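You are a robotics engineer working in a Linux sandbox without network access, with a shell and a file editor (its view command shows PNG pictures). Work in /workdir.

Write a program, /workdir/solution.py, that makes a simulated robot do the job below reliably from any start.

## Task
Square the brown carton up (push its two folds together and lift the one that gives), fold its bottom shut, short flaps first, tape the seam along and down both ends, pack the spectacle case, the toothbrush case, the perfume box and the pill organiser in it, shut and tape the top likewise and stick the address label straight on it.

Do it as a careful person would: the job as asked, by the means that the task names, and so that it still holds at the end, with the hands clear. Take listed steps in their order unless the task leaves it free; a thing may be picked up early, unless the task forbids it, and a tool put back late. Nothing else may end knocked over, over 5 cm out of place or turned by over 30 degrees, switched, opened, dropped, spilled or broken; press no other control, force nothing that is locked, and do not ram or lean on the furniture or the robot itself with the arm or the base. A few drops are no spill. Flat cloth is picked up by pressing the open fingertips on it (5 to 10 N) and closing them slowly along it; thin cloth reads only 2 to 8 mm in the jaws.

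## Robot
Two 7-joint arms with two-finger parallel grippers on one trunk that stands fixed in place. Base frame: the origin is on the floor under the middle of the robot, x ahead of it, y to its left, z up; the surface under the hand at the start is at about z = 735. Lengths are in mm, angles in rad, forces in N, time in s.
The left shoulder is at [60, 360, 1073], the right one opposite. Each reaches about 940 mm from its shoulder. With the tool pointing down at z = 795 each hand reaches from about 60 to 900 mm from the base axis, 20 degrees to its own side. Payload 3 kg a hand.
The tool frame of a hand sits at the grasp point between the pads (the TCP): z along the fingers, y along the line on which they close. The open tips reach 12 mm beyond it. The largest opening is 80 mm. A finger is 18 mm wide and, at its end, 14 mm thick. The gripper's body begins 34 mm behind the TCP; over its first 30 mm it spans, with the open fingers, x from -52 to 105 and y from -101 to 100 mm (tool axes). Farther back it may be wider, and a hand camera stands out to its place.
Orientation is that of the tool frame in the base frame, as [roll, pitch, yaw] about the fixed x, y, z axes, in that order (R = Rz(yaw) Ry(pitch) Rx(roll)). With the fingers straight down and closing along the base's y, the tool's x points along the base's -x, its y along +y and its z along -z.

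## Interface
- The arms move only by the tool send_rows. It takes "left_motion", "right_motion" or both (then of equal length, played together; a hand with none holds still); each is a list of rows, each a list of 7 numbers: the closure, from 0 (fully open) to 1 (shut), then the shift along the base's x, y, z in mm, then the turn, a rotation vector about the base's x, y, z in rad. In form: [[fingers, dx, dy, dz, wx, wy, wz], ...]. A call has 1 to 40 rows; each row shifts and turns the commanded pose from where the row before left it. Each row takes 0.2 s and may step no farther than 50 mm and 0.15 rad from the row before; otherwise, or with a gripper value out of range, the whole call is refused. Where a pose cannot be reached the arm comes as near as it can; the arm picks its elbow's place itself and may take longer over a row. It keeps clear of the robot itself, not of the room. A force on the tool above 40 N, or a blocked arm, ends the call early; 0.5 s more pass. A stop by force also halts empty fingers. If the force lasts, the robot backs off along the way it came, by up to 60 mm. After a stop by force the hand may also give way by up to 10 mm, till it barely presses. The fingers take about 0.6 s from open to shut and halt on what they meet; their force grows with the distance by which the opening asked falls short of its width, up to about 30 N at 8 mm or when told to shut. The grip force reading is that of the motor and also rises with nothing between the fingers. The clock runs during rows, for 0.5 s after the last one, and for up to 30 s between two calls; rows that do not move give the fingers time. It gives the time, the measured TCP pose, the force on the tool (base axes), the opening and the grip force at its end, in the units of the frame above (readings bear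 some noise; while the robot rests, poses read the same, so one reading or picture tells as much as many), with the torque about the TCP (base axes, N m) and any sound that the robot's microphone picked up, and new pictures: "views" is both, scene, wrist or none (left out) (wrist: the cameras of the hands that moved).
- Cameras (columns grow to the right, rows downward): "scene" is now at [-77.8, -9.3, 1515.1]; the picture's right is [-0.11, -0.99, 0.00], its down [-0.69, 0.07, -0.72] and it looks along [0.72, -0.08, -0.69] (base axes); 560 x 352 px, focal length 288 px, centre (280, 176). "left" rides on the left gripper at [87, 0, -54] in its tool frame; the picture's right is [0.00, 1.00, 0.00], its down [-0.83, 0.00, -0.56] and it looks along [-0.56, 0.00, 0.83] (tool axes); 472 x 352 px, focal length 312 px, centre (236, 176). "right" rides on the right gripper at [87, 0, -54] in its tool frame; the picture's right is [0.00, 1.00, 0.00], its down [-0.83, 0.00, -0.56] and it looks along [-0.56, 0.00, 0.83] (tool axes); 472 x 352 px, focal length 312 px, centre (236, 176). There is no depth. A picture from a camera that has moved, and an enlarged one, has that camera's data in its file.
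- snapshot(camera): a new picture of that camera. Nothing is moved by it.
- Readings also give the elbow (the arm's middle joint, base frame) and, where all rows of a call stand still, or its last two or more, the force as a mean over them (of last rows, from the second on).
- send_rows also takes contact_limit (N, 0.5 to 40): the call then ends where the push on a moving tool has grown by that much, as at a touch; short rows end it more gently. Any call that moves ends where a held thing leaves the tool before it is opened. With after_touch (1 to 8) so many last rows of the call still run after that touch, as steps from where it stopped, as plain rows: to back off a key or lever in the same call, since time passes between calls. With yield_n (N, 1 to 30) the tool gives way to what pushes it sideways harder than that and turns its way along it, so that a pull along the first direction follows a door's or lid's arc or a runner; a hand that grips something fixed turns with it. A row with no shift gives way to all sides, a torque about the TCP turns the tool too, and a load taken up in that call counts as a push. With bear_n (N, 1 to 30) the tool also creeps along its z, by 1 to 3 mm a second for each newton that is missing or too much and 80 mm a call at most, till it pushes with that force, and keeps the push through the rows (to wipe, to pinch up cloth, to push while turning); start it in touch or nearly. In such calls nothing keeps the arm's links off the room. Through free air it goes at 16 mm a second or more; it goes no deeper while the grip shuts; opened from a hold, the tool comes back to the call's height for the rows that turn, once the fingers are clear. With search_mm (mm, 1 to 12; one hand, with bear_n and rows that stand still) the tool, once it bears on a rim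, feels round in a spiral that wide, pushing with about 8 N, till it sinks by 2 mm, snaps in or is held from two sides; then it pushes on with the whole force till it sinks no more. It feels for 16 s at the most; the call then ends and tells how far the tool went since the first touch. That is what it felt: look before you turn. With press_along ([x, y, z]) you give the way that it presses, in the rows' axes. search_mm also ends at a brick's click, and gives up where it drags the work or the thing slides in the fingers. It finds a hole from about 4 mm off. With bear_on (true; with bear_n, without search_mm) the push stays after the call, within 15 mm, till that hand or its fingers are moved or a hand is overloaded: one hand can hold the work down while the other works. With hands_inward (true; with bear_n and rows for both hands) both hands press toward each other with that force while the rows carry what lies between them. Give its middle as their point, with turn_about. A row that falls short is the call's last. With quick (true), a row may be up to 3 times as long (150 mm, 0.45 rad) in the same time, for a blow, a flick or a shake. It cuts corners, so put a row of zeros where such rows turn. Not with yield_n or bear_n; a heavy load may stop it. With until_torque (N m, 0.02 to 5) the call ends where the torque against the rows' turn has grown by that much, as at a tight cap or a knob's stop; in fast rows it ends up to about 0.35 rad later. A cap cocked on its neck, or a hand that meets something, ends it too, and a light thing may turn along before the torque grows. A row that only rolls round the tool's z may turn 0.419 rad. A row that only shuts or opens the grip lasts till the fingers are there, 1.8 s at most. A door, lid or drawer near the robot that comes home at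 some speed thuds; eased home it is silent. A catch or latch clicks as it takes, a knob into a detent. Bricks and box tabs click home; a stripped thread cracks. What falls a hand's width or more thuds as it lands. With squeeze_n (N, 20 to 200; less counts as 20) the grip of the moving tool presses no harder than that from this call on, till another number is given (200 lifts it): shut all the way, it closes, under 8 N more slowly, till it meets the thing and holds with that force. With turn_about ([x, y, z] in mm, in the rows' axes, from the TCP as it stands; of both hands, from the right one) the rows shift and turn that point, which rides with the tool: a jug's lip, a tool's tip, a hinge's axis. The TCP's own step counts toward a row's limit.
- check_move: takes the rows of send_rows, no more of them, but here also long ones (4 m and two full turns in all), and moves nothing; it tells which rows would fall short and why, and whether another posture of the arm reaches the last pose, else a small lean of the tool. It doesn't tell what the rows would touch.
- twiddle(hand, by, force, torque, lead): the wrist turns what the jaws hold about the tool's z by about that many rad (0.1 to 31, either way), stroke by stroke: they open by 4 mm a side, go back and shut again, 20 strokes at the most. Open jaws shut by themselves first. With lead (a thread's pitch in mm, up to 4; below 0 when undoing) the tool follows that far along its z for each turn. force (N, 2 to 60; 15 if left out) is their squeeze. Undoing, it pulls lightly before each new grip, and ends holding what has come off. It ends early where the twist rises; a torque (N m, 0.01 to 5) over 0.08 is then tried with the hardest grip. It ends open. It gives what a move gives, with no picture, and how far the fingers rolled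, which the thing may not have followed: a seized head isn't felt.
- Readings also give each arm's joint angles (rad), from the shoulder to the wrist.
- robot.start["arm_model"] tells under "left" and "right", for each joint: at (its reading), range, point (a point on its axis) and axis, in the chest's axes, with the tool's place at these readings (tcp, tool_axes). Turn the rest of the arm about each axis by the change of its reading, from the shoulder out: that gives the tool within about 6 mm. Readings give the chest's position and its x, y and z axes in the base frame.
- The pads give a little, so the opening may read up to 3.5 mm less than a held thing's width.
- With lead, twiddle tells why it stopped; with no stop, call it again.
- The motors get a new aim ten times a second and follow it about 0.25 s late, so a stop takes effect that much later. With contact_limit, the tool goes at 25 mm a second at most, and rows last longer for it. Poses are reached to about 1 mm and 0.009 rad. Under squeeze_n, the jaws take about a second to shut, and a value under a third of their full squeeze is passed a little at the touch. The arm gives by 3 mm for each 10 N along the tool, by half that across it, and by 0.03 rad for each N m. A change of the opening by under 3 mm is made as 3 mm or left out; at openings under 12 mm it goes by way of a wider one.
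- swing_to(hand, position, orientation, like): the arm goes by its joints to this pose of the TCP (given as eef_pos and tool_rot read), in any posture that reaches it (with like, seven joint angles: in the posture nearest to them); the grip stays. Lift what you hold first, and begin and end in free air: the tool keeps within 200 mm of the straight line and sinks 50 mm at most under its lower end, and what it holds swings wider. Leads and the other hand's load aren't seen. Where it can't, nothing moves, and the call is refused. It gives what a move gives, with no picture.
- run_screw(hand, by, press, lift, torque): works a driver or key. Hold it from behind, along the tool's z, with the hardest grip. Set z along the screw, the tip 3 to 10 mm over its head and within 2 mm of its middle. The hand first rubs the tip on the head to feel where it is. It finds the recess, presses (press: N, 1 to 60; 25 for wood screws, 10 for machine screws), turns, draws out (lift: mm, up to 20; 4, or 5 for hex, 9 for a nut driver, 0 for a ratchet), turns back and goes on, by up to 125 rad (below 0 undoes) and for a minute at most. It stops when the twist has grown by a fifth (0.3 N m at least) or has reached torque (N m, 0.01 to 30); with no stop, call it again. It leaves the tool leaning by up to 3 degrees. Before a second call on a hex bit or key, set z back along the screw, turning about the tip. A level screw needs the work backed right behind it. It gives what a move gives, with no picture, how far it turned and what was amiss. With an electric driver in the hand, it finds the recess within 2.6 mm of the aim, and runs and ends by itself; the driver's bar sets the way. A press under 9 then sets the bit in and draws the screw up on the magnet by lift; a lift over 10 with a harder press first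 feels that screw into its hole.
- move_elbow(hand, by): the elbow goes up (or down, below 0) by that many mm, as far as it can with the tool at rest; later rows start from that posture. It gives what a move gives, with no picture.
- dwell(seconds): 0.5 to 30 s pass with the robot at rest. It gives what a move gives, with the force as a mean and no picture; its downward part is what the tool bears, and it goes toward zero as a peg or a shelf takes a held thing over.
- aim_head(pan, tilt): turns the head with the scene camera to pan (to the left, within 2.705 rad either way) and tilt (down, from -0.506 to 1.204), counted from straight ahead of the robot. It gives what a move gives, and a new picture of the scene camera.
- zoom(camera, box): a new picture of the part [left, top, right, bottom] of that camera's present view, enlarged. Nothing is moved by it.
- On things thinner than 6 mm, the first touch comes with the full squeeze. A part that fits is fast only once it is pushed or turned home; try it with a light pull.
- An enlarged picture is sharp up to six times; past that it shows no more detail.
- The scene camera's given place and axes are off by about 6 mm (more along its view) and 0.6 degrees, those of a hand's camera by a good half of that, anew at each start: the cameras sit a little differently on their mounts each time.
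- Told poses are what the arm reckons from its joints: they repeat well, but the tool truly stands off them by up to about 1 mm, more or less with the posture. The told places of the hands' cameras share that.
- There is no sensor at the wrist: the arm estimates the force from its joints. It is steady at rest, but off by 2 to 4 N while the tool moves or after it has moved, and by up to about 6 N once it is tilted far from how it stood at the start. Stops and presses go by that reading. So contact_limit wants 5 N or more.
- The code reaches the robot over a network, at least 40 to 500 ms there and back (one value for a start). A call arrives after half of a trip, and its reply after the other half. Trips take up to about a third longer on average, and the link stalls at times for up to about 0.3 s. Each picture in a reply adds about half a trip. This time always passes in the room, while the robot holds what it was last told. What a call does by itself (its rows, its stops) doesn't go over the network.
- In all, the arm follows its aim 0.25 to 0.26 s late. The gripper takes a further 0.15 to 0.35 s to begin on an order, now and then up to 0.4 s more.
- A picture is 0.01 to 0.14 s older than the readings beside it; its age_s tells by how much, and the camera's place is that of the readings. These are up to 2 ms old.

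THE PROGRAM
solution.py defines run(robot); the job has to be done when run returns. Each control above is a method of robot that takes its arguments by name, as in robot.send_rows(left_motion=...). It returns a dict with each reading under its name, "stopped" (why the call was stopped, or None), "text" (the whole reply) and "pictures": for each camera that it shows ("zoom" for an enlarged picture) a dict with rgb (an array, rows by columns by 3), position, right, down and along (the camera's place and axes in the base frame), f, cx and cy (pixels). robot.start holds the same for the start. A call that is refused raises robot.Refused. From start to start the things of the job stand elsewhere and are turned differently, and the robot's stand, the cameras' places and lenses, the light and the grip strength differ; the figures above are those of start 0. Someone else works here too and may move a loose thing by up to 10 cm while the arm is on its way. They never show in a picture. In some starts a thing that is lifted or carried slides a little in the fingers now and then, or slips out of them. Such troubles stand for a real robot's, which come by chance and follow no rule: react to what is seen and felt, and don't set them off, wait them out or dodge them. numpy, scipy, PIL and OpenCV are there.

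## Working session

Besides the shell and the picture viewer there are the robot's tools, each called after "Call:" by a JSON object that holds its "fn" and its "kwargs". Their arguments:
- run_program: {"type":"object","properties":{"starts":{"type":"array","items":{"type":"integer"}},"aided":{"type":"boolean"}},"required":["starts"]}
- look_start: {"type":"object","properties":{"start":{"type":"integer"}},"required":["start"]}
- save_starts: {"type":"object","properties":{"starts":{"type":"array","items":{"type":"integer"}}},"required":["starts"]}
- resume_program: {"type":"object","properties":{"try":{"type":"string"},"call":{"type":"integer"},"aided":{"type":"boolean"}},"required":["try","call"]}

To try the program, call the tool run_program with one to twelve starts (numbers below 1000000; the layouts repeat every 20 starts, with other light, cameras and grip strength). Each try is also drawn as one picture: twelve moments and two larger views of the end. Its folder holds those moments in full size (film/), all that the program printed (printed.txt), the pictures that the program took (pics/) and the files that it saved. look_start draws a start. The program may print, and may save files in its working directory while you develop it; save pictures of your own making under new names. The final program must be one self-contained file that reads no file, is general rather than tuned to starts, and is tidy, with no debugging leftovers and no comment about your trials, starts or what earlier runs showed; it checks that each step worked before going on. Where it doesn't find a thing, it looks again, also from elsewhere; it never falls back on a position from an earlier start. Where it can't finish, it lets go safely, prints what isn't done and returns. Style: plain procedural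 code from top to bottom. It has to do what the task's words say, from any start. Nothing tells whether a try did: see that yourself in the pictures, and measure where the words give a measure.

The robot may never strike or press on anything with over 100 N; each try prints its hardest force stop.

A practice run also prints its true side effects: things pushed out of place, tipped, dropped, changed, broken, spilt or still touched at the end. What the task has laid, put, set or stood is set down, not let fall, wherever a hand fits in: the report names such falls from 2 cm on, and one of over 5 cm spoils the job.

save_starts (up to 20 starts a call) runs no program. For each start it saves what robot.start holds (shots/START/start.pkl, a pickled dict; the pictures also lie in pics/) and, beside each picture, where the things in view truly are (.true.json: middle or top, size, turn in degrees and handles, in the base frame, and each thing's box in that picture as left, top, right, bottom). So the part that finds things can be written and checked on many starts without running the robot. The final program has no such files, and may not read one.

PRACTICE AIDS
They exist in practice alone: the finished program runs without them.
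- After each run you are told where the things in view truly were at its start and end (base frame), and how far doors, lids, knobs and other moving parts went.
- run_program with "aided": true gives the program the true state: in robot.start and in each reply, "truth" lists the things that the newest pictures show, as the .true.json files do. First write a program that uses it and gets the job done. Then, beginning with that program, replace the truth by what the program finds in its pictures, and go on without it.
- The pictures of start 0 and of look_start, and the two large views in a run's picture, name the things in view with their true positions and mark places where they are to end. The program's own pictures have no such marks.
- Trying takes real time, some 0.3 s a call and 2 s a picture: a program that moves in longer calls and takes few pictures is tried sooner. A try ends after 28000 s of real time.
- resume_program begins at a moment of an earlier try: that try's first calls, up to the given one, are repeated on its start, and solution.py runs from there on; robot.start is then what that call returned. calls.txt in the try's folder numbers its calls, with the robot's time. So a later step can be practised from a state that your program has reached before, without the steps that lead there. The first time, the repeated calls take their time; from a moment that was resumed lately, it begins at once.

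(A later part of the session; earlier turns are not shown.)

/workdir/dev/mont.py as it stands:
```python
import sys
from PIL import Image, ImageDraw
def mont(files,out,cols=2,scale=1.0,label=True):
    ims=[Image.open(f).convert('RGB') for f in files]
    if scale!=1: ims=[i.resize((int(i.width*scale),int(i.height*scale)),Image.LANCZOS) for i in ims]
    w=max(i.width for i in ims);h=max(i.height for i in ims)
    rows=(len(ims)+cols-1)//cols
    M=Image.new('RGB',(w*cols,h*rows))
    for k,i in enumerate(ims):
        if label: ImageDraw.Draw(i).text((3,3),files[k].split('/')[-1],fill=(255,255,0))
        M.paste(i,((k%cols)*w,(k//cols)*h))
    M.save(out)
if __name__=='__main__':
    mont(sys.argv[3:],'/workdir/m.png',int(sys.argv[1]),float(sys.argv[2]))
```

```bash
cd /workdir && ls dev && cat dev/lib0.py && cat dev/lib1.py
```

```text
L.py
L2.py
e1.py
e10.py
e11.py
e12.py
e13.py
e14.py
e15.py
e16.py
e17.py
e18.py
e19.py
e2.py
e20.py
e21.py
e22.py
e23.py
e24.py
e25.py
e26.py
e27.py
e28.py
e29.py
e3.py
e30.py
e31.py
e32.py
e33.py
e34.py
e35.py
e36.py
e37.py
e38.py
e4.py
e5.py
e6.py
e7.py
e8.py
e9.py
fake.py
kin.py
last.sh
lg.sh
lib0.py
lib1.py
lib2.py
lib3.py
mk.sh
mont.py
vt.py
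import numpy as np, json, time
from scipy.spatial.transform import Rotation as Rot
from PIL import Image
np.set_printoptions(precision=1,suppress=True,linewidth=200)
S={}
import builtins
def print(*a):
    with open('log.txt','a') as f: builtins.print(*a,file=f)
TR={}
D=np.diag([-1.,1,-1])
def V(*a): return np.array(a,float)
def unit(v): v=np.array(v,float); return v/np.linalg.norm(v)
def rot(axis,deg): return Rot.from_rotvec(unit(axis)*np.radians(deg)).as_matrix()
def frame(z,y):
    z=unit(z); y=np.array(y,float); y=unit(y-z*(y@z)); return np.column_stack([np.cross(y,z),y,z])
def note(r):
    for k,v in r.items():
        if k not in('pictures','truth'): S[k]=v
    if r.get('truth'):
        t=r['truth']
        t=t['things'] if isinstance(t,dict) else t
        for x in t: TR[x['name']]=x
        S['seen']=[x['name'] for x in t]
    return r
def init(robot):
    S['robot']=robot; note(robot.start); S['n']=0
    S['g']={h:float(np.clip(1-S[h+'_width']/80,0,1)) if S[h+'_grasp_force']<5 else 1. for h in('left','right')}
    S['cmd']={h:pose(h) for h in('left','right')}
def pose(h):
    return np.array(S[h+'_eef_pos'],float), Rot.from_euler('xyz',S[h+'_tool_rot']).as_matrix()
def extra():
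    return ' | '.join(l for l in S['text'].split('\n') if not any(l.startswith(k) for k in('time_s','left_','right_','chest','head pan','pictures','stops so')) and 'joints allow' not in l).replace('the force on the tool changed by as much as was asked; the commanded pose now lies on the row\'s line, as far along as the tool got','TOUCH')
def show(tag=''):
    print(f"[{S['n']}] {tag} t={S['time_s']}",*[f"{h[0]}: p{np.array(S[h+'_eef_pos'])} F{np.array(S[h+'_contact_force'])} w{S[h+'_width']} g{S[h+'_grasp_force']}" for h in('left','right')],extra())
def call(name,**k):
    S['n']+=1
    return note(getattr(S['robot'],name)(**k))
def path(way,step=45,turn=.14,**k):
    """way: {hand:[(p,R[,g]),...]} equal lengths"""
    rows={h:[] for h in way}; cur=dict(S['cmd'])
    N=len(next(iter(way.values())))
    for i in range(N):
        dd={}
        for h in way:
            w=way[h][i]; p0,R0=cur[h]
            p=p0 if w[0] is None else np.array(w[0],float); R=R0 if w[1] is None else w[1]
            if len(w)>2: S['g'][h]=w[2]
            dd[h]=(p-p0,Rot.from_matrix(R@R0.T).as_rotvec()); cur[h]=(p,R)
        n=max(int(max(np.linalg.norm(d)/step,np.linalg.norm(w)/turn)-1e-6)+1 for d,w in dd.values())
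        for h in way: rows[h]+=[[float(S['g'][h]),*map(float,dd[h][0]/n),*map(float,dd[h][1]/n)]]*n
    n=len(next(iter(rows.values()))); c=(n+39)//40; m=(n+c-1)//c
    for i in range(0,n,m):
        r=call('send_rows',**{h+'_motion':rows[h][i:i+m] for h in way},**k)
        if r['stopped']: break
    for h in way: S['cmd'][h]=pose(h) if (r['stopped'] or 'bear_n' in k or 'yield_n' in k) else cur[h]
    return r
def go(h,p=None,R=None,g=None,**k):
    return path({h:[(p,R) if g is None else (p,R,g)]},**k)
def by(h,d,**k): return go(h,S['cmd'][h][0]+np.array(d,float),**k)
def grip(h,g,**k): return go(h,None,None,g,**k)
def keep(r,cam,name):
    P=r['pictures'][cam]
    Image.fromarray(P['rgb']).save(name+'.png')
    json.dump({k:(v.tolist() if hasattr(v,'tolist') else v) for k,v in P.items() if k!='rgb'},open(name+'.json','w'))
    return P
def snap(cam,name):
    P=keep(call('snapshot',camera=cam),cam,name); S['pic_'+cam]=P; return P
def px(P,X):
    d=np.array(X,float)-P['position']; z=d@P['along']
    return np.stack([P['cx']+P['f']*(d@P['right'])/z,P['cy']+P['f']*(d@P['down'])/z],-1)
def zoom_at(cam,X,half,name):
    if cam!='scene' or 'pic_scene' not in S: S['pic_'+cam]=call('snapshot',camera=cam)['pictures'][cam]
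    P=S['pic_'+cam]; H,W=P['rgb'].shape[:2]
    u,v=px(P,X); w=min(W/2,half*P['f']/((np.array(X)-P['position'])@P['along'])); h=w*H/W
    u=np.clip(u,w,W-w); v=np.clip(v,h,H-h)
    return keep(call('zoom',camera=cam,box=[int(u-w),int(v-h),int(u+w),int(v+h)]),'zoom',name)
def head(pan,tilt):
    r=call('aim_head',pan=pan,tilt=tilt); S['pic_scene']=r['pictures']['scene']
def carton():
    c=TR.get('brown carton')
    print('    C',c and [c[k] for k in('centre','yaw','tilt')],'' if 'brown carton' in S['seen'] else '(old)',' '.join(''.join(w[0] for w in n.split()[2:]).replace('f','F',1 if 'front' in n else 0).rstrip('f')+'=%g'%t['now'] for n,t in sorted(TR.items()) if 'now' in t and n in S['seen']))
def cam_pose(X,along,right,dist):
    """tool pose that puts the hand camera at dist from X, looking along"""
    a=unit(along); r=unit(np.array(right,float)-a*(a@np.array(right,float))); d=np.cross(a,r)
    C=np.column_stack([r,d,a]); Ct=np.array([[0,1,0],[-.8277,0,-.5611],[-.5611,0,.8277]]).T
    R=C@Ct.T; R=Rot.from_matrix(R).as_matrix()
    return np.array(X,float)-a*dist-R@V(87,0,-54),R
np.set_printoptions(precision=1)
def joints(*hs):
    for h in hs or('left','right'): print('    q',h[0],[round(v,2) for v in S[h+'_joint angles']],'elbow',np.array(S[h+'_elbow']).round())
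def st(tag):
    show(tag); carton()
def gun():
    g=TR.get('red tape gun')
    if 'red tape gun' not in S['seen']: print('    gun unseen'); return
    p,R=pose('right'); print('    G',g['centre'],g['yaw'],g['tilt'],'in tool: centre',R.T@(np.array(g['centre'])-p),'handle',R.T@(np.array(g['handles'][0])-p),'T',S['right_ft_torque'])

LIM=np.array([[-2.862,2.862],[-1.727,1.727],[-2.862,2.862],[.105,3.036],[-2.862,2.862],[-.575,3.124],[-3.647,2.076]])
SH={'left':V(60,360,1073),'right':V(60,-360,1073)}
SG={'left':V(-1,1,-1,1,-1,1,-1),'right':np.ones(7)}
def about(i,t):
    t=np.asarray(t,float); M=np.zeros(t.shape+(3,3)); j,k=(i+1)%3,(i+2)%3
    M[...,i,i]=1; M[...,j,j]=M[...,k,k]=np.cos(t); M[...,k,j]=np.sin(t); M[...,j,k]=-np.sin(t); return M
OFF=[V(0,0,0),V(0,0,0),V(0,0,316),V(82.5,0,0),V(-82.5,0,384),V(0,0,0),V(-88,0,0)]
def chain(h,q):
    q=np.asarray(q,float)*SG[h]; R=np.eye(3); p=SH[h]; out=[]
    for i in range(7):
        p=p+R@OFF[i]; R=R@about(1 if i%2 else 2,q[...,i]); out.append((p+0*R[...,0],R))
    return out+[(p+207*R[...,2],R)]
def postures(h,p,R,n=240):
    q7=np.tile(np.linspace(-np.pi,np.pi,n,endpoint=False),4); b5=np.repeat([0,0,1,1],n); b2=np.repeat([1,-1,1,-1],n)
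    R6=R@about(2,-q7); W=p-207*R[:,2]+88*R6[...,0]-SH[h]
    A,B=316*384-82.5**2,82.5*700
    with np.errstate(invalid='ignore'):
        q4=np.arctan2(B,A)+np.arccos(((W**2).sum(1)-2*82.5**2-316**2-384**2)/2/np.hypot(A,B))
        u=about(1,-q4)@V(82.5,0,316)+OFF[4]; w=np.einsum('nji,nj->ni',R6,W)
        q5=np.arcsin(-w[:,1]/u[:,0])
    q5=np.where(b5,np.pi-q5,q5)
    q6=np.arctan2(u[:,0]*np.cos(q5),u[:,2])-np.arctan2(w[:,0],w[:,2])
    R3=R6@about(1,-q6)@about(2,-q5)@about(1,-q4)
    q2=b2*np.arccos(np.clip(R3[:,2,2],-1,1)); q1=np.arctan2(b2*R3[:,1,2],b2*R3[:,0,2]); q3=np.arctan2(b2*R3[:,2,1],-b2*R3[:,2,0])
    Q=np.stack([q1,q2,q3,q4,q5,q6,q7],1)*SG[h]; mid=LIM.mean(1)
    Q=Q[np.isfinite(Q).all(1)]; Q=(Q-mid+np.pi)%(2*np.pi)-np.pi+mid
    return Q[((Q>LIM[:,0])&(Q<LIM[:,1])).all(1)]
BALLS=[(2,(0,0,0),58),(2,(0,0,-100),62),(3,(0,68,0),50),(3,(0,-68,0),50),(3,(-82.5,0,80),60),(4,(0,0,-200),62),(4,(0,0,0),58),(4,(0,85,0),48),(4,(0,-85,0),48),(6,(0,0,-35),50),(6,(0,0,60),50),
       (7,(0,70,-66),36),(7,(0,-70,-66),36),(7,(87,0,-62),24)]
RAD=np.array([b[2] for b in BALLS])
def balls(h,Q):
    c=chain(h,Q); return np.stack([c[i][0]+c[i][1]@V(*o) for i,o,r in BALLS],-2)
def qnow(h): return np.array(S[h+'_joint angles'])
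def ymin(Q):
    B=balls('right',Q); return np.where(B[...,0]-RAD<560,B[...,1]-RAD,B[...,1]-RAD+120).min(-1)
def posture(h,p,R,near=None,wall=-500):
    Q=postures(h,np.array(p,float),R)
    if not len(Q): return None
    near=V(0,.4,0,1.8,0,1,-.8) if near is None else near
    m=np.minimum(Q-LIM[:,0],LIM[:,1]-Q)
    c=((Q-near)**2*V(1,1,1,.3,.3,.3,.2)).sum(1)+20*(np.clip(.5-m,0,None)**2).sum(1)
    if h=='right': c+=(np.clip(wall+30-ymin(Q),0,None)/20)**2
    return Q[c.argmin()]
def swing(h,p=None,R=None,q=None):
    if p is None: p,R=chain(h,q)[-1]
    if q is None: q=posture(h,p,R)
    r=call('swing_to',hand=h,position=[float(v) for v in p],orientation=[float(v) for v in Rot.from_matrix(R).as_euler('xyz')],like=[float(v) for v in q])
    S['cmd'][h]=pose(h); return r
REST=V(0,-.5,0,1.9,0,1.74,0)
def joints(*hs):
    for h in hs or('left','right'): print('    q',h[0],[round(v,2) for v in S[h+'_joint angles']],'ymin %d'%ymin(qnow(h)) if h=='right' else '')
def call(name,**k):
    S['n']+=1
    r=note(getattr(S['robot'],name)(**k))
    if r.get('stopped') and 'contact_limit' not in k: show('STOPPED '+name)
    elif 'out of reach' in r['text']: show('REACH')
    return r
UP=V(0,0,1)
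def box():
    call('snapshot',camera='scene')
    c=TR['brown carton']; t=np.radians(c['yaw']); u=V(np.cos(t),np.sin(t),0); n=np.cross(UP,u)
    C=np.array(TR['brown carton inside']['top']); C[2]=0
    if u[1]<0: u=-u
    return C,u,np.cross(u,UP)
def flaps():
    print('    ',TR['brown carton inside']['top'],TR['brown carton']['yaw'],TR['brown carton']['tilt'],' '.join(''.join(w[0] for w in n.split()[2:4]).replace('f','F')+'=%g'%t['now'] for n,t in sorted(TR.items()) if 'now' in t and n in S['seen'] and (abs(t['now'])>1)))
def track(h,q,poses,gain=0.,rest=None):
    """joint paths (steps, postures, 7) that the arm takes from the postures q along the poses"""
    q=np.atleast_2d(np.array(q,float)); out=[]
    for p,R in poses:
        for _ in range(3):
            c=chain(h,q); t,Q=c[-1]
            A=np.stack([c[i][1][...,1 if i%2 else 2]*SG[h][i] for i in range(7)],1); P=np.stack([c[i][0] for i in range(7)],1)
            J=np.concatenate([np.cross(A,t[:,None]-P)/1000,A],2)
            e=np.concatenate([(p-t)/1000,Rot.from_matrix(R@Q.transpose(0,2,1)).as_rotvec()],1)
            q=q+np.clip((J@np.linalg.solve(J.transpose(0,2,1)@J+1e-4*np.eye(6),e[...,None]))[...,0],-.3,.3)
        out.append(q)
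    return np.array(out)
def between(a,b,step=25,turn=.1):
    d=b[0]-a[0]; w=Rot.from_matrix(b[1]@a[1].T).as_rotvec(); n=int(max(np.linalg.norm(d)/step,np.linalg.norm(w)/turn))+1
    return [(a[0]+d*s,Rot.from_rotvec(w*s).as_matrix()@a[1]) for s in np.arange(1,n+1)/n]
WALL=[-560.]
def strain(h,Q):
    m=np.minimum(Q-LIM[:,0],LIM[:,1]-Q); m[...,3]=np.minimum(m[...,3],Q[...,3]-.45)
    c=(np.clip(1-m/.35,0,None)**2).sum(-1)*10
    B=balls(h,Q)
    c=c+(np.clip(1-(B[...,:11,2]-RAD[:11]-790)/30,0,None)**2).sum(-1)
    if h=='right': c=c+10*np.clip(1-(ymin(Q)-WALL[0])/40,0,None)**2
    return c
def dense(poses):
    return [poses[0]]+[x for a,b in zip(poses,poses[1:]) for x in between(a,b,40,.15)]
def plan(h,*routes):
    best=(1e9,None,None)
    for r in routes:
        P=dense([x[:2] for x in r]); Q=postures(h,*P[0],n=120)
        if not len(Q): continue
        T=track(h,Q,P); miss=np.linalg.norm(chain(h,T)[-1][0]-np.array([p for p,R in P])[:,None],axis=-1)
        c=(strain(h,T)+miss**2).max(0)+((T[...,2]**2+T[...,1]**2).mean(0))*.5+.05*((Q-qnow(h))**2).sum(1)
        i=c.argmin()
        if c[i]<best[0]: best=(c[i],Q[i],r)
    return best
def flipped(r): return [(w[0],w[1]@np.diag([-1.,-1,1]),*w[2:]) for w in r]
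def enter(h,*routes):
    c,q,r=plan(h,*routes); print('    plan',h,'%.1f'%c,q.round(2).tolist(),'route',[i for i,x in enumerate(routes) if x is r]); swing(h,r[0][0],r[0][1],q); return r
def both(W,**k): return path({h:W[h] for h in W},**k)
```

```bash
cd /workdir && cat dev/lib2.py dev/lib3.py dev/e38.py; cat dev/mk.sh dev/lg.sh dev/last.sh
```

```text
def axes(psi): u=rot(UP,psi)@V(1,0,0); return u,np.cross(u,UP)
def reyaw(C,u,C2,psi2,Z0):
    psi=np.degrees(np.arctan2(u[1],u[0])); opts={}
    for h in('left','right'):
        routes=[]
        for turn in((psi2-psi)%180,(psi2-psi)%180-180):
            for side in(1,-1):
                def at(s,dz=0):
                    uu,w=axes(psi+turn*s); return (C+(C2-C)*s+w*side*86.7+UP*(Z0+67+dz),frame(-UP,w))
                r=[at(0,70)]+[at(s) for s in np.linspace(0,1,9)]+[at(1,70)]; routes+=[r,flipped(r)]
        opts[h]=(plan(h,*routes)[0],routes)
    h=min(opts,key=lambda h:opts[h][0]); grip(h,.4); r=enter(h,*opts[h][1])
    go(h,*r[1],step=20); grip(h,1); path({h:r[2:-1]},step=15,turn=.08); grip(h,.4); go(h,*r[-1]); swing(h,q=REST)
sin=lambda a:np.sin(np.radians(a)); cos=lambda a:np.cos(np.radians(a))
GP=28
RG=frame(V(sin(GP),0,-cos(GP)),np.cross(V(sin(GP),0,-cos(GP)),V(1,0,0)))
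def gunpose(C,u,Z0,s,h,t,tcp=V(46,0,3),b=0):
    w=np.cross(u,UP); a=-(u*sin(t)+UP*cos(t)); G=np.column_stack([a,np.cross(-w,a),-w])
    return C+u*s+w*b+UP*(Z0+h)+G@(tcp-V(236,-33,0)),G@RG
def others():
    for n in S['seen']:
        if 'tape' in n and n!='red tape gun' or 'strip' in n: print('   ',TR[n])
OBST=[]
def clearance(h,Q):
    B=balls(h,Q)[...,:11,:]; d=np.full(B.shape[:-2],999.)
    for C,u,half in OBST:
        e=np.abs((B-C)@np.column_stack([u,np.cross(UP,u),UP]))-half
        d=np.minimum(d,(np.linalg.norm(np.clip(e,0,None),axis=-1)-RAD[:11]).min(-1))
    return d
strain0=strain
def strain(h,Q): return strain0(h,Q)+10*np.clip(1-clearance(h,Q)/30,0,None)**2
def holds(C,u,Z0):
    w=np.cross(u,UP); at=lambda a,b,c:C+u*a+w*b+UP*(Z0+c)
    def mid(h,a=20):
        z=-u*cos(52)-UP*sin(52); return at(a,0,h+7.5)-12*z,frame(z,np.cross(z,UP)),0.
    def side(h,a=10):
        z=-w*sin(20)-UP*cos(20); return at(a,68,h+5)-12*z,frame(z,np.cross(z,w)),0.
    return mid,side
def bear(h,n=18): return path({h:[(None,None)]*8},bear_n=n,press_along=[0,0,-1],bear_on=True)
def holds(C,u,Z0):
    w=np.cross(u,UP)
    def hold(a,b,h,az,g,lean):
        o=w*cos(az)+u*sin(az); z=-o*sin(lean)-UP*cos(lean); return C+u*a+w*b+UP*(Z0+h+2+9*sin(lean))-12*z,frame(z,np.cross(z,o)),g
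    return lambda h:hold(58,-2,h,42,0,24),lambda h:hold(60,60,h,18,.4,45)
OTHER={'left':[],'right':[]}
GUNB=[((-45,0,0),20),((132,27,0),55),((200,-15,0),30),((236,-33,0),25)]
def sweep(h,q,route,gun=False):
    P=dense([x[:2] for x in route]); B=balls(h,track(h,q,P)[:,0]); r=RAD
    if gun: B=np.concatenate([B,[[p+R@RG.T@(V(*x)-V(46,0,3)) for x,_ in GUNB] for p,R in P]],1); r=np.r_[r,[x[1] for x in GUNB]]
    return B[::2].reshape(-1,3),np.tile(r,len(B[::2]))
def strain(h,Q):
    c=strain0(h,Q)+10*np.clip(1-clearance(h,Q)/30,0,None)**2
    for B,r in OTHER[h]:
        L=balls(h,Q)[...,:11,:]; d=(np.sqrt(np.clip((L**2).sum(-1)[...,None]-2*L@B.T+(B**2).sum(1),0,None))-r).min(-1)-RAD[:11]
        c=c+10*np.clip(1-d.min(-1)/50,0,None)**2
    return c
PARK=REST+V(.7,0,0,0,0,0,0)
def walls(C,u,Z0):
    w=np.cross(u,UP); out=[]
    for h,sg,P in(('left',1,cam_pose(C+u*123+UP*(Z0-30),-u-UP*.6,np.cross(-u,UP),220)),('right',-1,cam_pose(C-u*123+UP*(Z0-30),u-UP*1.0,-w,210))):
        swing(h,*P); pic=snap(h,'w'+h); a,b=np.meshgrid(np.linspace(-60,60,180),np.linspace(20,-110,195))
        uv=px(pic,(C+u*123.5*sg+UP*(Z0+1.75)+a[...,None]*w+b[...,None]*UP).reshape(-1,3)).reshape(195,180,2).astype('float32')
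        import cv2
        im=cv2.remap(pic['rgb'],uv[...,0],uv[...,1],1); im[30::15,:8]=255; out.append(im)
    Image.fromarray(np.hstack(out)).resize((720,390)).save('walls.png')
def yaw_of(u): return np.degrees(np.arctan2(u[1],u[0]))
def fliproute(h,C,u,C2,A2,sign,pitch=15):
    """poses of one hand: approach, squeeze, lift, roll, set down, release"""
    A1=yaw_of(u)-32.8
    def at(M,A,roll,p,gap):
        a=axes(A)[0]; o=a*(1 if h=='left' else -1); z=-o*cos(p)-UP*sin(p)
        x=rot(a,roll)@-UP; x=unit(x-z*(x@z))
        return M+o*(135.3+gap+9*sin(p))-12*z,frame(z,np.cross(z,x)),.55
    A,B=C+UP*855,C2+UP*803; M=(C+C2)/2+UP*945; m=(A1+A2)/2; k=-3
    r=[at(A+UP*80,A1,0,pitch,50),at(A,A1,0,pitch,30),at(A,A1,0,pitch,k),at(A+UP*15,A1,0,pitch,k),at(M,m,0,0,k)]
    r+=[at(M,m,sign*x,0,k) for x in range(15,181,15)]
    return r+[at(B+UP*15,A2,180,pitch,k),at(B,A2,180,pitch,k),at(B,A2,180,pitch,35),at(B+UP*80,A2,180,pitch,55)]
swing0=swing
def swing(h,p=None,R=None,q=None,depth=0):
    if q is None: q=posture(h,p,R)
    try: return swing0(h,p,R,q)
    except S['robot'].Refused:
        if depth>2: raise
        print('    split',depth); swing(h,q=(qnow(h)+q)/2,depth=depth+1); return swing(h,p,R,q,depth+1)
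box0=box
def box():
    call('snapshot',camera='scene'); c=TR['brown carton']
    if c['centre'][2]>830: return box0()
    u=axes(c['yaw'])[0]; C=np.array(c['centre'])-86.75*np.cross(UP,u); C[2]=0; u=u*np.sign(u[1]); return C,u,np.cross(u,UP)
def flaps():
    c=TR['brown carton']; C=np.array(c['centre'])-(1 if c['centre'][2]<830 else -1)*86.75*np.cross(UP,axes(c['yaw'])[0]); k='t' if c['centre'][2]<830 else 'b'
    print('    ',C.round(),c['yaw']%180,c['tilt'],' '.join(''.join(w[0] for w in n.split()[2:4]).replace('f','F')+'=%g'%t['now'] for n,t in sorted(TR.items()) if 'now' in t and n in S['seen'] and n.split()[3][0]==k))
def run(robot):
    init(robot); WALL[0]=-600; Z0=839.5; S['g']['left']=0
    C,u,w=box(); bear('left'); q0=V(1.35,.75,-1.5,1.8,1.86,.91,-1.52); OBST.append((C+UP*(Z0-90),u,V(124,89,95)))
    G=rot(UP,-87); Hd=V(809,-446,764); R=G@RG; A=65; P=Hd+G@V(A,0,2)
    for n,al,rt in(('g1',V(0.01,0,-1),V(0,-1,0)),('g2',V(1,0,-.7),V(0,-1,0))):
        X=cam_pose(Hd+G@V(110,0,0),al,rt,270); swing('right',*X); snap('right',n)
    grip('right',.58); enter('right',[(P+UP*150,R),(P,R)])
    path({'right':[(P+UP*30-G[:,0]*8,R),(P-G[:,0]*8,R)]},step=12); go('right',P,R,step=3)
    grip('right',1,squeeze_n=20); show('shut'); tcp=G.T@(pose('right')[0]-Hd); print(tcp); snap('right','x'); gun()
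    by('right',[0,0,10],step=3); by('right',[0,0,300],step=25); snap('right','x'); gun()
    gp=lambda s,h,t:gunpose(C,u,Z0,s,h,t,tcp); swing('right',*gp(-160,140,0),posture('right',*gp(-160,140,0),near=q0)); joints()
    mid,side=holds(C,u,Z0)
    def to(*W,**k):
        path({'right':[gp(*x) for x in W]},**{'step':8,'turn':.06,**k})
        p,R=pose('right'); X=p+R@RG.T@(V(236,-33,0)-tcp)-C; F=np.array(S['right_contact_force'])
        print(W[-1],'roller %.1f %.0f F %.1f %.1f T %.2f'%(X@u,X[2]-Z0,F@u,F[2],S['right_ft_torque']@w),'w',S['right_width'],extra()[:150])
    to((-160,70,0),(-150,-62,0),step=20); to((-140,-62,0)); to((-128,-62,0),step=3); to((-122,-62,0),step=3); to((-122,-35,0)); to((-122,-8,0)); to((-126,7,0),(-120,11,0),(-110,11,0),(-60,11,0),views='right'); gun()
    by('left',[0,0,35],step=15,views='scene'); flaps(); path({'left':[side(35),side(3)]},step=25); bear('left')
    to((60,11,15),(115,11,38),step=12); to((123,11,50),(129,7,58),(129,0,60)); to((127,-30,60)); to((125,-62,60)); joints('right'); to((170,-50,50),(170,60,45),step=20)
    by('left',UP*60+w*40); swing('left',q=PARK)
    swing('right',*gp(-160,150,0),posture('right',*gp(-160,150,0),near=q0)); snap('right','x'); gun(); enter('right',[(P+UP*300,R),(P,R)])
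    go('right',P+UP*12,R,step=25); go('right',P-UP*6,R,contact_limit=6,step=2); grip('right',.4,squeeze_n=200); by('right',UP*150)
    C,u,v=box(); walls(C,u,Z0); flaps()
#!/bin/bash
cat /workdir/dev/lib0.py /workdir/dev/lib1.py "$@" > /workdir/solution.py
#!/bin/bash
cd $(/workdir/dev/last.sh); cat log.txt | cut -c1-600 | sed 's/ w0.0 g[12].\..//g; s/ [bFlr][bt]=-\?0\b\( \|$\)/ /g; s/ [bFlr][bt]=-\?0\b\( \|$\)/ /g; s/  */ /g' | if [ "$1" = r ]; then sed 's/ l: p.* r: / /'; elif [ "$1" = l ]; then sed 's/ r: p\[[^]]*\] F\[[^]]*\]\( w[0-9.]* g[0-9.]*\)\?//'; else cat; fi; grep -A12 Traceback printed.txt | tail -6
#!/bin/bash
ls -d /workdir/runs/* | sort -t/ -k4 -n | tail -1
```

Call:
{"fn": "resume_program", "kwargs": {"try": "057_start14", "call": 290, "aided": true}}

```text
start 14: the program crashed; ended at 667 s after 23 calls; force stops 0; side effects: lp carton back top is still touched; lp carton front top is still touched; lp gun is still touched; picture: runs/058_start14/film.png
truly, at the start (base frame, mm): brown carton middle [713.0, -28.0, 737.0], turned -93.0 degrees; spectacle case middle [615.0, 276.0, 752.0], turned 95.0 degrees; brown carton inside top [668.0, -26.0, 823.0], turned -93.0 degrees; toothbrush case middle [673.0, -465.0, 748.0], turned -82.0 degrees; perfume box middle [703.0, 228.0, 753.0], turned -72.0 degrees; pill organiser middle [591.0, -396.0, 746.0], turned 77.0 degrees; address label middle [814.0, 200.0, 810.0], turned -93.0 degrees; brown carton back bottom flap middle [611.0, -193.0, 747.0], turned to 0.0 degrees (shut 90.0, open 0.0); brown carton back wall middle [705.0, -197.0, 747.0], turned to 178.0 degrees (shut 90.0, open 0.0); label feeder middle [840.0, 199.0, 772.0], turned -93.0 degrees; brown carton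 left bottom flap middle [625.0, 12.0, 744.0], turned to 0.0 degrees (shut 90.0, open 0.0); brown carton front bottom flap middle [619.0, -23.0, 737.0], turned to 0.0 degrees (shut 90.0, open 0.0); brown carton left wall middle [714.0, 7.0, 744.0], turned to 2.0 degrees (shut 90.0, open 0.0); brown carton back top flap middle [798.0, -202.0, 747.0], turned to 0.0 degrees (shut 90.0, open 0.0); brown carton left top flap middle [804.0, 3.0, 744.0], turned to 0.0 degrees (shut 90.0, open 0.0); brown carton front top flap middle [806.0, -32.0, 737.0], turned to 0.0 degrees (shut 90.0, open 0.0)
truly, at the end (base frame, mm): brown carton middle [766.0, -37.0, 787.0], turned -51.0 degrees; spectacle case middle [724.0, -54.0, 759.0], turned -53.0 degrees; toothbrush case middle [720.0, -61.0, 789.0], turned 128.0 degrees; perfume box middle [703.0, 228.0, 753.0], turned -72.0 degrees; address label middle [814.0, 201.0, 810.0], turned -93.0 degrees; brown carton left top flap middle [649.0, -30.0, 834.0], turned to 89.6 degrees (shut 90.0, open 0.0); red tape gun middle [806.0, -229.0, 971.0], turned -61.0 degrees; brown carton front top flap middle [732.0, -64.0, 841.0], turned to 86.6 degrees (shut 90.0, open 0.0); brown carton back top flap middle [664.0, -119.0, 840.0], turned to 87.2 degrees (shut 90.0, open 0.0); brown carton left wall middle [622.0, 3.0, 787.0], turned to 89.8 degrees (shut 90.0, open 0.0); brown carton back wall middle [630.0, -146.0, 787.0], turned to 90.2 degrees (shut 90.0, open 0.0); brown carton right bottom flap middle [747.0, -153.0, 740.0], turned to 89.7 degrees (shut 90.0, open 0.0); brown carton right wall middle [774.0, -187.0, 787.0], turned to 89.8 degrees (shut 90.0, open 0.0); label feeder middle [840.0, 199.0, 772.0], turned -93.0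 degrees; leaflet middle [1039.0, -129.0, 868.0], turned -96.0 degrees
truly, parts that move: brown carton back bottom flap turns from 90 (shut) to 0 (open) degrees: 0 at the start, 0 to 90.1 on the way, 90 at the end; brown carton back wall turns from 90 (shut) to 0 (open) degrees: 178 at the start, 90.2 to 178 on the way, 90.2 at the end; brown carton left bottom flap turns from 90 (shut) to 0 (open) degrees: 0 at the start, 0 to 89.9 on the way, 89.7 at the end; brown carton front bottom flap turns from 90 (shut) to 0 (open) degrees: 0 at the start, 0 to 90.1 on the way, 90 at the end; brown carton left wall turns from 90 (shut) to 0 (open) degrees: 2 at the start, 2 to 89.8 on the way, 89.8 at the end; brown carton back top flap turns from 90 (shut) to 0 (open) degrees: 0 at the start, -66 to 90.3 on the way, 87.2 at the end; brown carton left top flap turns from 90 (shut) to 0 (open) degrees: 0 at the start, -0.1 to 94.8 on the way, 89.6 at the end; brown carton front top flap turns from 90 (shut) to 0 (open) degrees: 0 at the start, -69.1 to 90.3 on the way, 86.6 at the end
Traceback (most recent call last):
  File "solution.py", line 311, in run
    to((-160,70,0),(-150,-62,0),step=20); to((-140,-62,0)); to((-128,-62,0),step=3); to((-122,-62,0),step=3); to((-122,-35,0)); to((-122,-8,0)); to((-126,7,0),(-120,11,0),(-110,11,0),(-60,11,0),views='right'); gun()
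                                                                                                                                                 ~~^^^^^^^^^^^^^^^^^^^^^^^^^^^^^^^^^^^^^^^^^^^^^^^^^^^^^^^^^^^^^
  File "solution.py", line 308, in to
    path({'right':[gp(*x) for x in W]},**{'step':8,'turn':.06,**k})
    ~~~~^^^^^^^^^^^^^^^^^^^^^^^^^^^^^^^^^^^^^^^^^^^^^^^^^^^^^^^^^^^
  File "solution.py", line 53, in path
    r=call('send_rows',**{h+'_motion':rows[h][i:i+m] for h in way},**k)
  File "solution.py", line 151, in call
    r=note(getattr(S['robot'],name)(**k))
           ~~~~~~~~~~~~~~~~~~~~~~~~^^^^^
Refused: views must be both, scene, wrist or none
```

```bash
cd /workdir && dev/lg.sh r; ls $(dev/last.sh)
```

```text
[5] STOPPED swing_to t=634.2 p[ 653.4 -551.9 834.7] F[-4.7 -0.4 0.4] w79.9 g0.0 the right forearm leant on something, up to 27 N | stopped (right hand): the arm was blocked (forearm on something outside); the commanded pose is now the measured one
 plan right 1.2 [0.05, 0.85, -0.22, 1.27, -0.38, 1.0, -1.52] route [0]
[11] shut t=647.7 p[ 811.3 -510.7 766.6] F[1.4 2.2 3.6] w22.1 g19.3 
[64.7 -1.1 2.6]
 G [830.0, -540.0, 764.0] -87.0 0 in tool: centre [ 25.5 -17.2 16.5] handle [-56.7 0.1 -27.1] T [-0.49, -0.19, -0.02]
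 G [830.0, -540.0, 1073.0] -87.0 0 in tool: centre [ 25.8 -17.1 16.2] handle [-57.1 0.2 -28. ] T [0.08, -0.06, -0.08]
 q l [-0.07, 0.91, 0.72, 1.61, -0.23, 0.67, -1.18] 
 q r [1.1, 0.82, -1.38, 1.69, 1.95, 1.06, -1.56] ymin -361
(-150, -62, 0) roller -150.1 -63 F 2.5 -3.1 T -0.26 w 22.1 
(-140, -62, 0) roller -139.8 -63 F 0.2 -3.1 T -0.15 w 22.1 
(-128, -62, 0) roller -132.8 -63 F -3.5 -2.7 T -0.71 w 22.4 
(-122, -62, 0) roller -129.6 -63 F -4.6 -2.8 T -1.05 w 22.8 heard: rip
(-122, -35, 0) roller -128.5 -37 F -2.7 -6.2 T -1.02 w 22.8 heard: rip, snap, rip
(-122, -8, 0) roller -127.2 -9 F -4.6 -5.4 T -0.75 w 23.1 heard: rip
                                                                                                                                                 ~~^^^^^^^^^^^^^^^^^^^^^^^^^^^^^^^^^^^^^^^^^^^^^^^^^^^^^^^^^^^^^
  File "solution.py", line 308, in to
    path({'right':[gp(*x) for x in W]},**{'step':8,'turn':.06,**k})
    ~~~~^^^^^^^^^^^^^^^^^^^^^^^^^^^^^^^^^^^^^^^^^^^^^^^^^^^^^^^^^^^
  File "solution.py", line 53, in path
    r=call('send_rows',**{h+'_motion':rows[h][i:i+m] for h in way},**k)
calls.txt
film
film.png
g1.json
g1.png
g2.json
g2.png
log.txt
pics
printed.txt
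solution.py
x.json
x.png
```

```bash
cd /workdir && sed -i "s/views='right'/views='wrist'/; s/('g1',V(0.01,0,-1),V(0,-1,0)),//; s/V(1,0,-.7),V(0,-1,0))):/V(1,0,-.7),V(0,-1,0)),):/" dev/e38.py && grep -n "g2" dev/e38.py && dev/mk.sh dev/lib2.py dev/lib3.py dev/e38.py && python3 dev/mont.py 2 1.5 runs/058_start14/g1.png runs/058_start14/g2.png
```

```text
5:    for n,al,rt in(('g2',V(1,0,-.7),V(0,-1,0)),):
```

View /workdir/m.png

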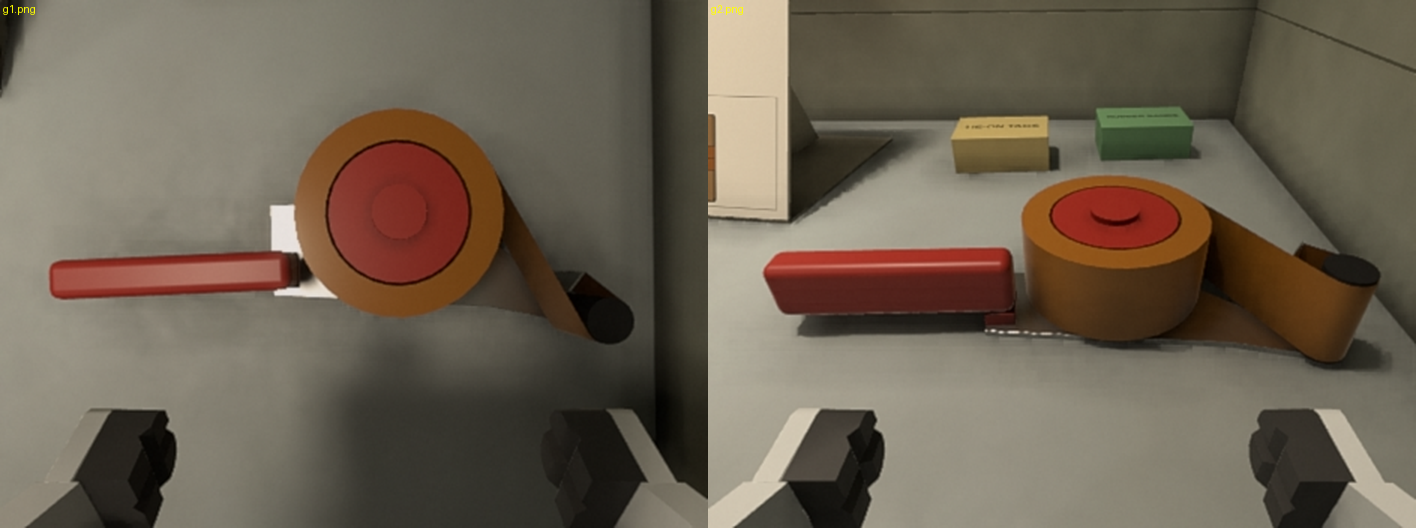

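```bash
cd /workdir && for r in 040 041 042 049 057; do echo == $r; grep -h "roller" runs/${r}_*/log.txt | cut -c1-130; done
```

```text
== 040
(-160, -55, -25) roller -160 -55 F 1.4 -3.2 T -0.50 w 22.1 L 18.6 
(-146, -55, -25) roller -147 -55 F -0.1 -4.1 T -0.22 w 22.1 L 18.1 
(-131, -55, -25) roller -136 -56 F -3.1 -3.2 T -0.62 w 22.1 L 18.7 
(-132, -30, -25) roller -136 -31 F -3.3 -6.6 T -0.63 w 22.1 L 18.9 
(-132, 0, -25) roller -136 -0 F -0.6 -5.3 T -0.70 w 22.1 L 18.9 
(-110, 13, -22) roller -109 14 F -0.5 -2.7 T -0.05 w 22.1 L 18.1 
(-80, 12, -18) roller -79 14 F 1.4 0.1 T 0.08 w 22.1 L 18.2 heard: rip
(-50, 12, -15) roller -49 14 F -0.7 -2.0 T 0.00 w 22.1 L 18.1 heard: rip
(0, 12, -10) roller 1 14 F -1.6 2.3 T 0.21 w 22.1 L 18.8 heard: rip, rip
(60, 12, 0) roller 61 14 F -0.9 4.4 T 0.01 w 22.1 L 18.5 heard: rip, rip
(110, 12, 25) roller 108 14 F -2.2 4.4 T -0.06 w 22.1 L 18.4 heard: rip, rip
(133, 0, 52) roller 134 1 F 3.2 -0.8 T 0.37 w 22.1 L 18.6 heard: rip
(132, -25, 52) roller 135 -25 F 3.5 -0.4 T 0.55 w 22.1 L 18.9 
(132, -55, 52) roller 134 -55 F 4.7 0.0 T 0.60 w 22.1 L 19.2 
(132, -55, 42) roller 134 -55 F 4.8 -2.1 T 0.44 w 22.1 L 19.1 heard: snap
(132, -55, 33) roller 139 -53 F 8.5 2.2 T 0.67 w 22.1 L 17.1 
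(170, -45, 33) roller 169 -43 F -0.4 -2.2 T 0.11 w 22.1 L 18.6 
== 041
== 042
(-160, -65, -38) roller -162 -65 F 0.5 -2.5 T -0.31 w 22.1 L 18.9 
(-146, -65, -38) roller -147 -65 F -0.3 -3.7 T -0.35 w 22.1 L 18.5 
(-127, -65, -38) roller -135 -68 F -6.2 -4.5 T -1.11 w 22.1 L 18.9 
(-127, -35, -38) roller -135 -40 F -4.2 -7.6 T -1.06 w 22.1 L 19.1 heard: rip
(-128, -5, -38) roller -134 -8 F -3.8 -7.2 T -0.72 w 22.1 L 19.1 heard: rip
(-110, 12, -28) roller -109 14 F -0.9 -0.1 T 0.26 w 21.8 L 17.6 heard: rip
(-80, 11, -18) roller -79 14 F -1.8 3.5 T 0.32 w 21.8 L 17.6 heard: rip, rip
(-50, 11, -15) roller -50 14 F -0.1 2.7 T 0.28 w 21.8 L 17.9 heard: rip
(110, 11, 25) roller 107 14 F -0.3 6.6 T -0.41 w 21.8 L 18.0 heard: rip, rip, rip, rip
(130, 0, 52) roller 134 -0 F 3.9 1.3 T 0.72 w 22.1 L 17.4 heard: rip
(128, -40, 54) roller 134 -42 F 5.2 -1.4 T 0.86 w 22.1 L 17.4 heard: rip
(128, -80, 56) roller 134 -81 F 6.0 -0.1 T 0.77 w 22.1 L 17.1 
(131, -80, 52) roller 134 -80 F 4.3 -2.4 T 0.48 w 22.1 L 17.3 
(131, -80, 48) roller 134 -80 F 2.9 -2.4 T 0.38 w 22.1 L 18.0 
(131, -80, 44) roller 136 -78 F 11.2 2.4 T 0.28 w 22.1 L 17.8 
(131, -80, 40) roller 141 -77 F 15.5 4.0 T 0.53 w 22.1 L 16.3 
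(170, 60, 33) roller 171 62 F 1.9 -2.6 T 0.07 w 22.1 L 19.0 heard: snap
== 049
(-160, 70, 0) roller -160.4 70 F 1.6 -3.6 T -0.31 w 22.1 
(-150, -60, 0) roller -151.3 -60 F 1.9 -3.1 T -0.21 w 22.1 
(-140, -60, 0) roller -140.8 -61 F -1.0 -4.8 T -0.05 w 22.1 
(-133, -60, 0) roller -136.3 -61 F -3.0 -3.7 T -0.41 w 22.1 
(-132, -52, 0) roller -136.2 -53 F -2.9 -4.0 T -0.54 w 22.1 
(-131, -44, 0) roller -136.1 -44 F -3.3 -3.8 T -0.69 w 22.1 
(-130, -36, 0) roller -136.0 -37 F -4.1 -4.2 T -0.80 w 22.1 
(-129, -28, 0) roller -135.7 -28 F -1.9 -3.9 T -0.86 w 22.1 heard: rip
(-128, -20, 0) roller -135.0 -20 F -4.2 -2.4 T -0.88 w 22.1 
(-128, -5, 0) roller -134.9 -5 F -2.2 -6.1 T -1.07 w 22.1 heard: rip
(-60, 11, 0) roller -59.3 14 F -2.3 6.3 T 0.12 w 22.1 heard: rip, rip
(115, 11, 38) roller 113.7 14 F 0.2 6.0 T -0.58 w 22.1 heard: rip, rip, rip, rip
(129, 0, 55) roller 134.5 -5 F 4.6 -2.5 T 0.64 w 21.8 heard: rip
(130, -10, 55) roller 134.2 -14 F 2.7 -1.4 T 0.53 w 21.8 
(131, -20, 55) roller 134.3 -23 F 3.0 -1.3 T 0.60 w 21.8 
(132, -30, 55) roller 134.0 -32 F 1.1 -0.8 T 0.39 w 21.8 
(133, -40, 55) roller 134.4 -41 F 1.0 0.1 T 0.22 w 22.1 
(134, -50, 55) roller 134.9 -50 F 0.8 0.3 T 0.30 w 22.1 
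(135, -60, 55) roller 136.0 -61 F 0.5 0.4 T 0.33 w 22.1 
(175, -50, 50) roller 175.6 -50 F 0.6 -1.6 T 0.10 w 22.1 
(175, 40, 50) roller 175.1 41 F 1.3 -3.2 T 0.14 w 22.1 
(175, 80, 50) roller 175.1 80 F 2.4 -2.0 T 0.23 w 22.1 heard: snap
== 057
(-150, -62, 0) roller -148.0 -63 F -0.1 -2.9 T -0.05 w 22.1 
(-140, -62, 0) roller -138.7 -62 F 0.5 -2.9 T -0.13 w 22.1 
(-128, -62, 0) roller -132.2 -63 F -3.6 -2.3 T -0.72 w 22.4 
(-128, -35, 0) roller -131.9 -35 F -2.2 -6.3 T -0.63 w 22.4 
(-128, -5, 0) roller -131.8 -6 F -2.2 -5.2 T -0.57 w 22.4 
(-60, 11, 0) roller -57.6 14 F -2.4 3.8 T -0.07 w 22.1 
(115, 11, 34) roller 115.0 11 F 0.6 6.4 T -0.43 w 22.4 
(129, 0, 56) roller 132.0 -6 F 3.1 -1.4 T 0.47 w 22.1 
(129, -30, 56) roller 131.9 -34 F 3.1 -1.9 T 0.28 w 22.1 
(129, -62, 56) roller 131.9 -66 F 3.2 -1.2 T 0.45 w 22.4 
(170, 60, 41) roller 170.9 59 F 1.3 -2.7 T -0.00 w 22.4 
```

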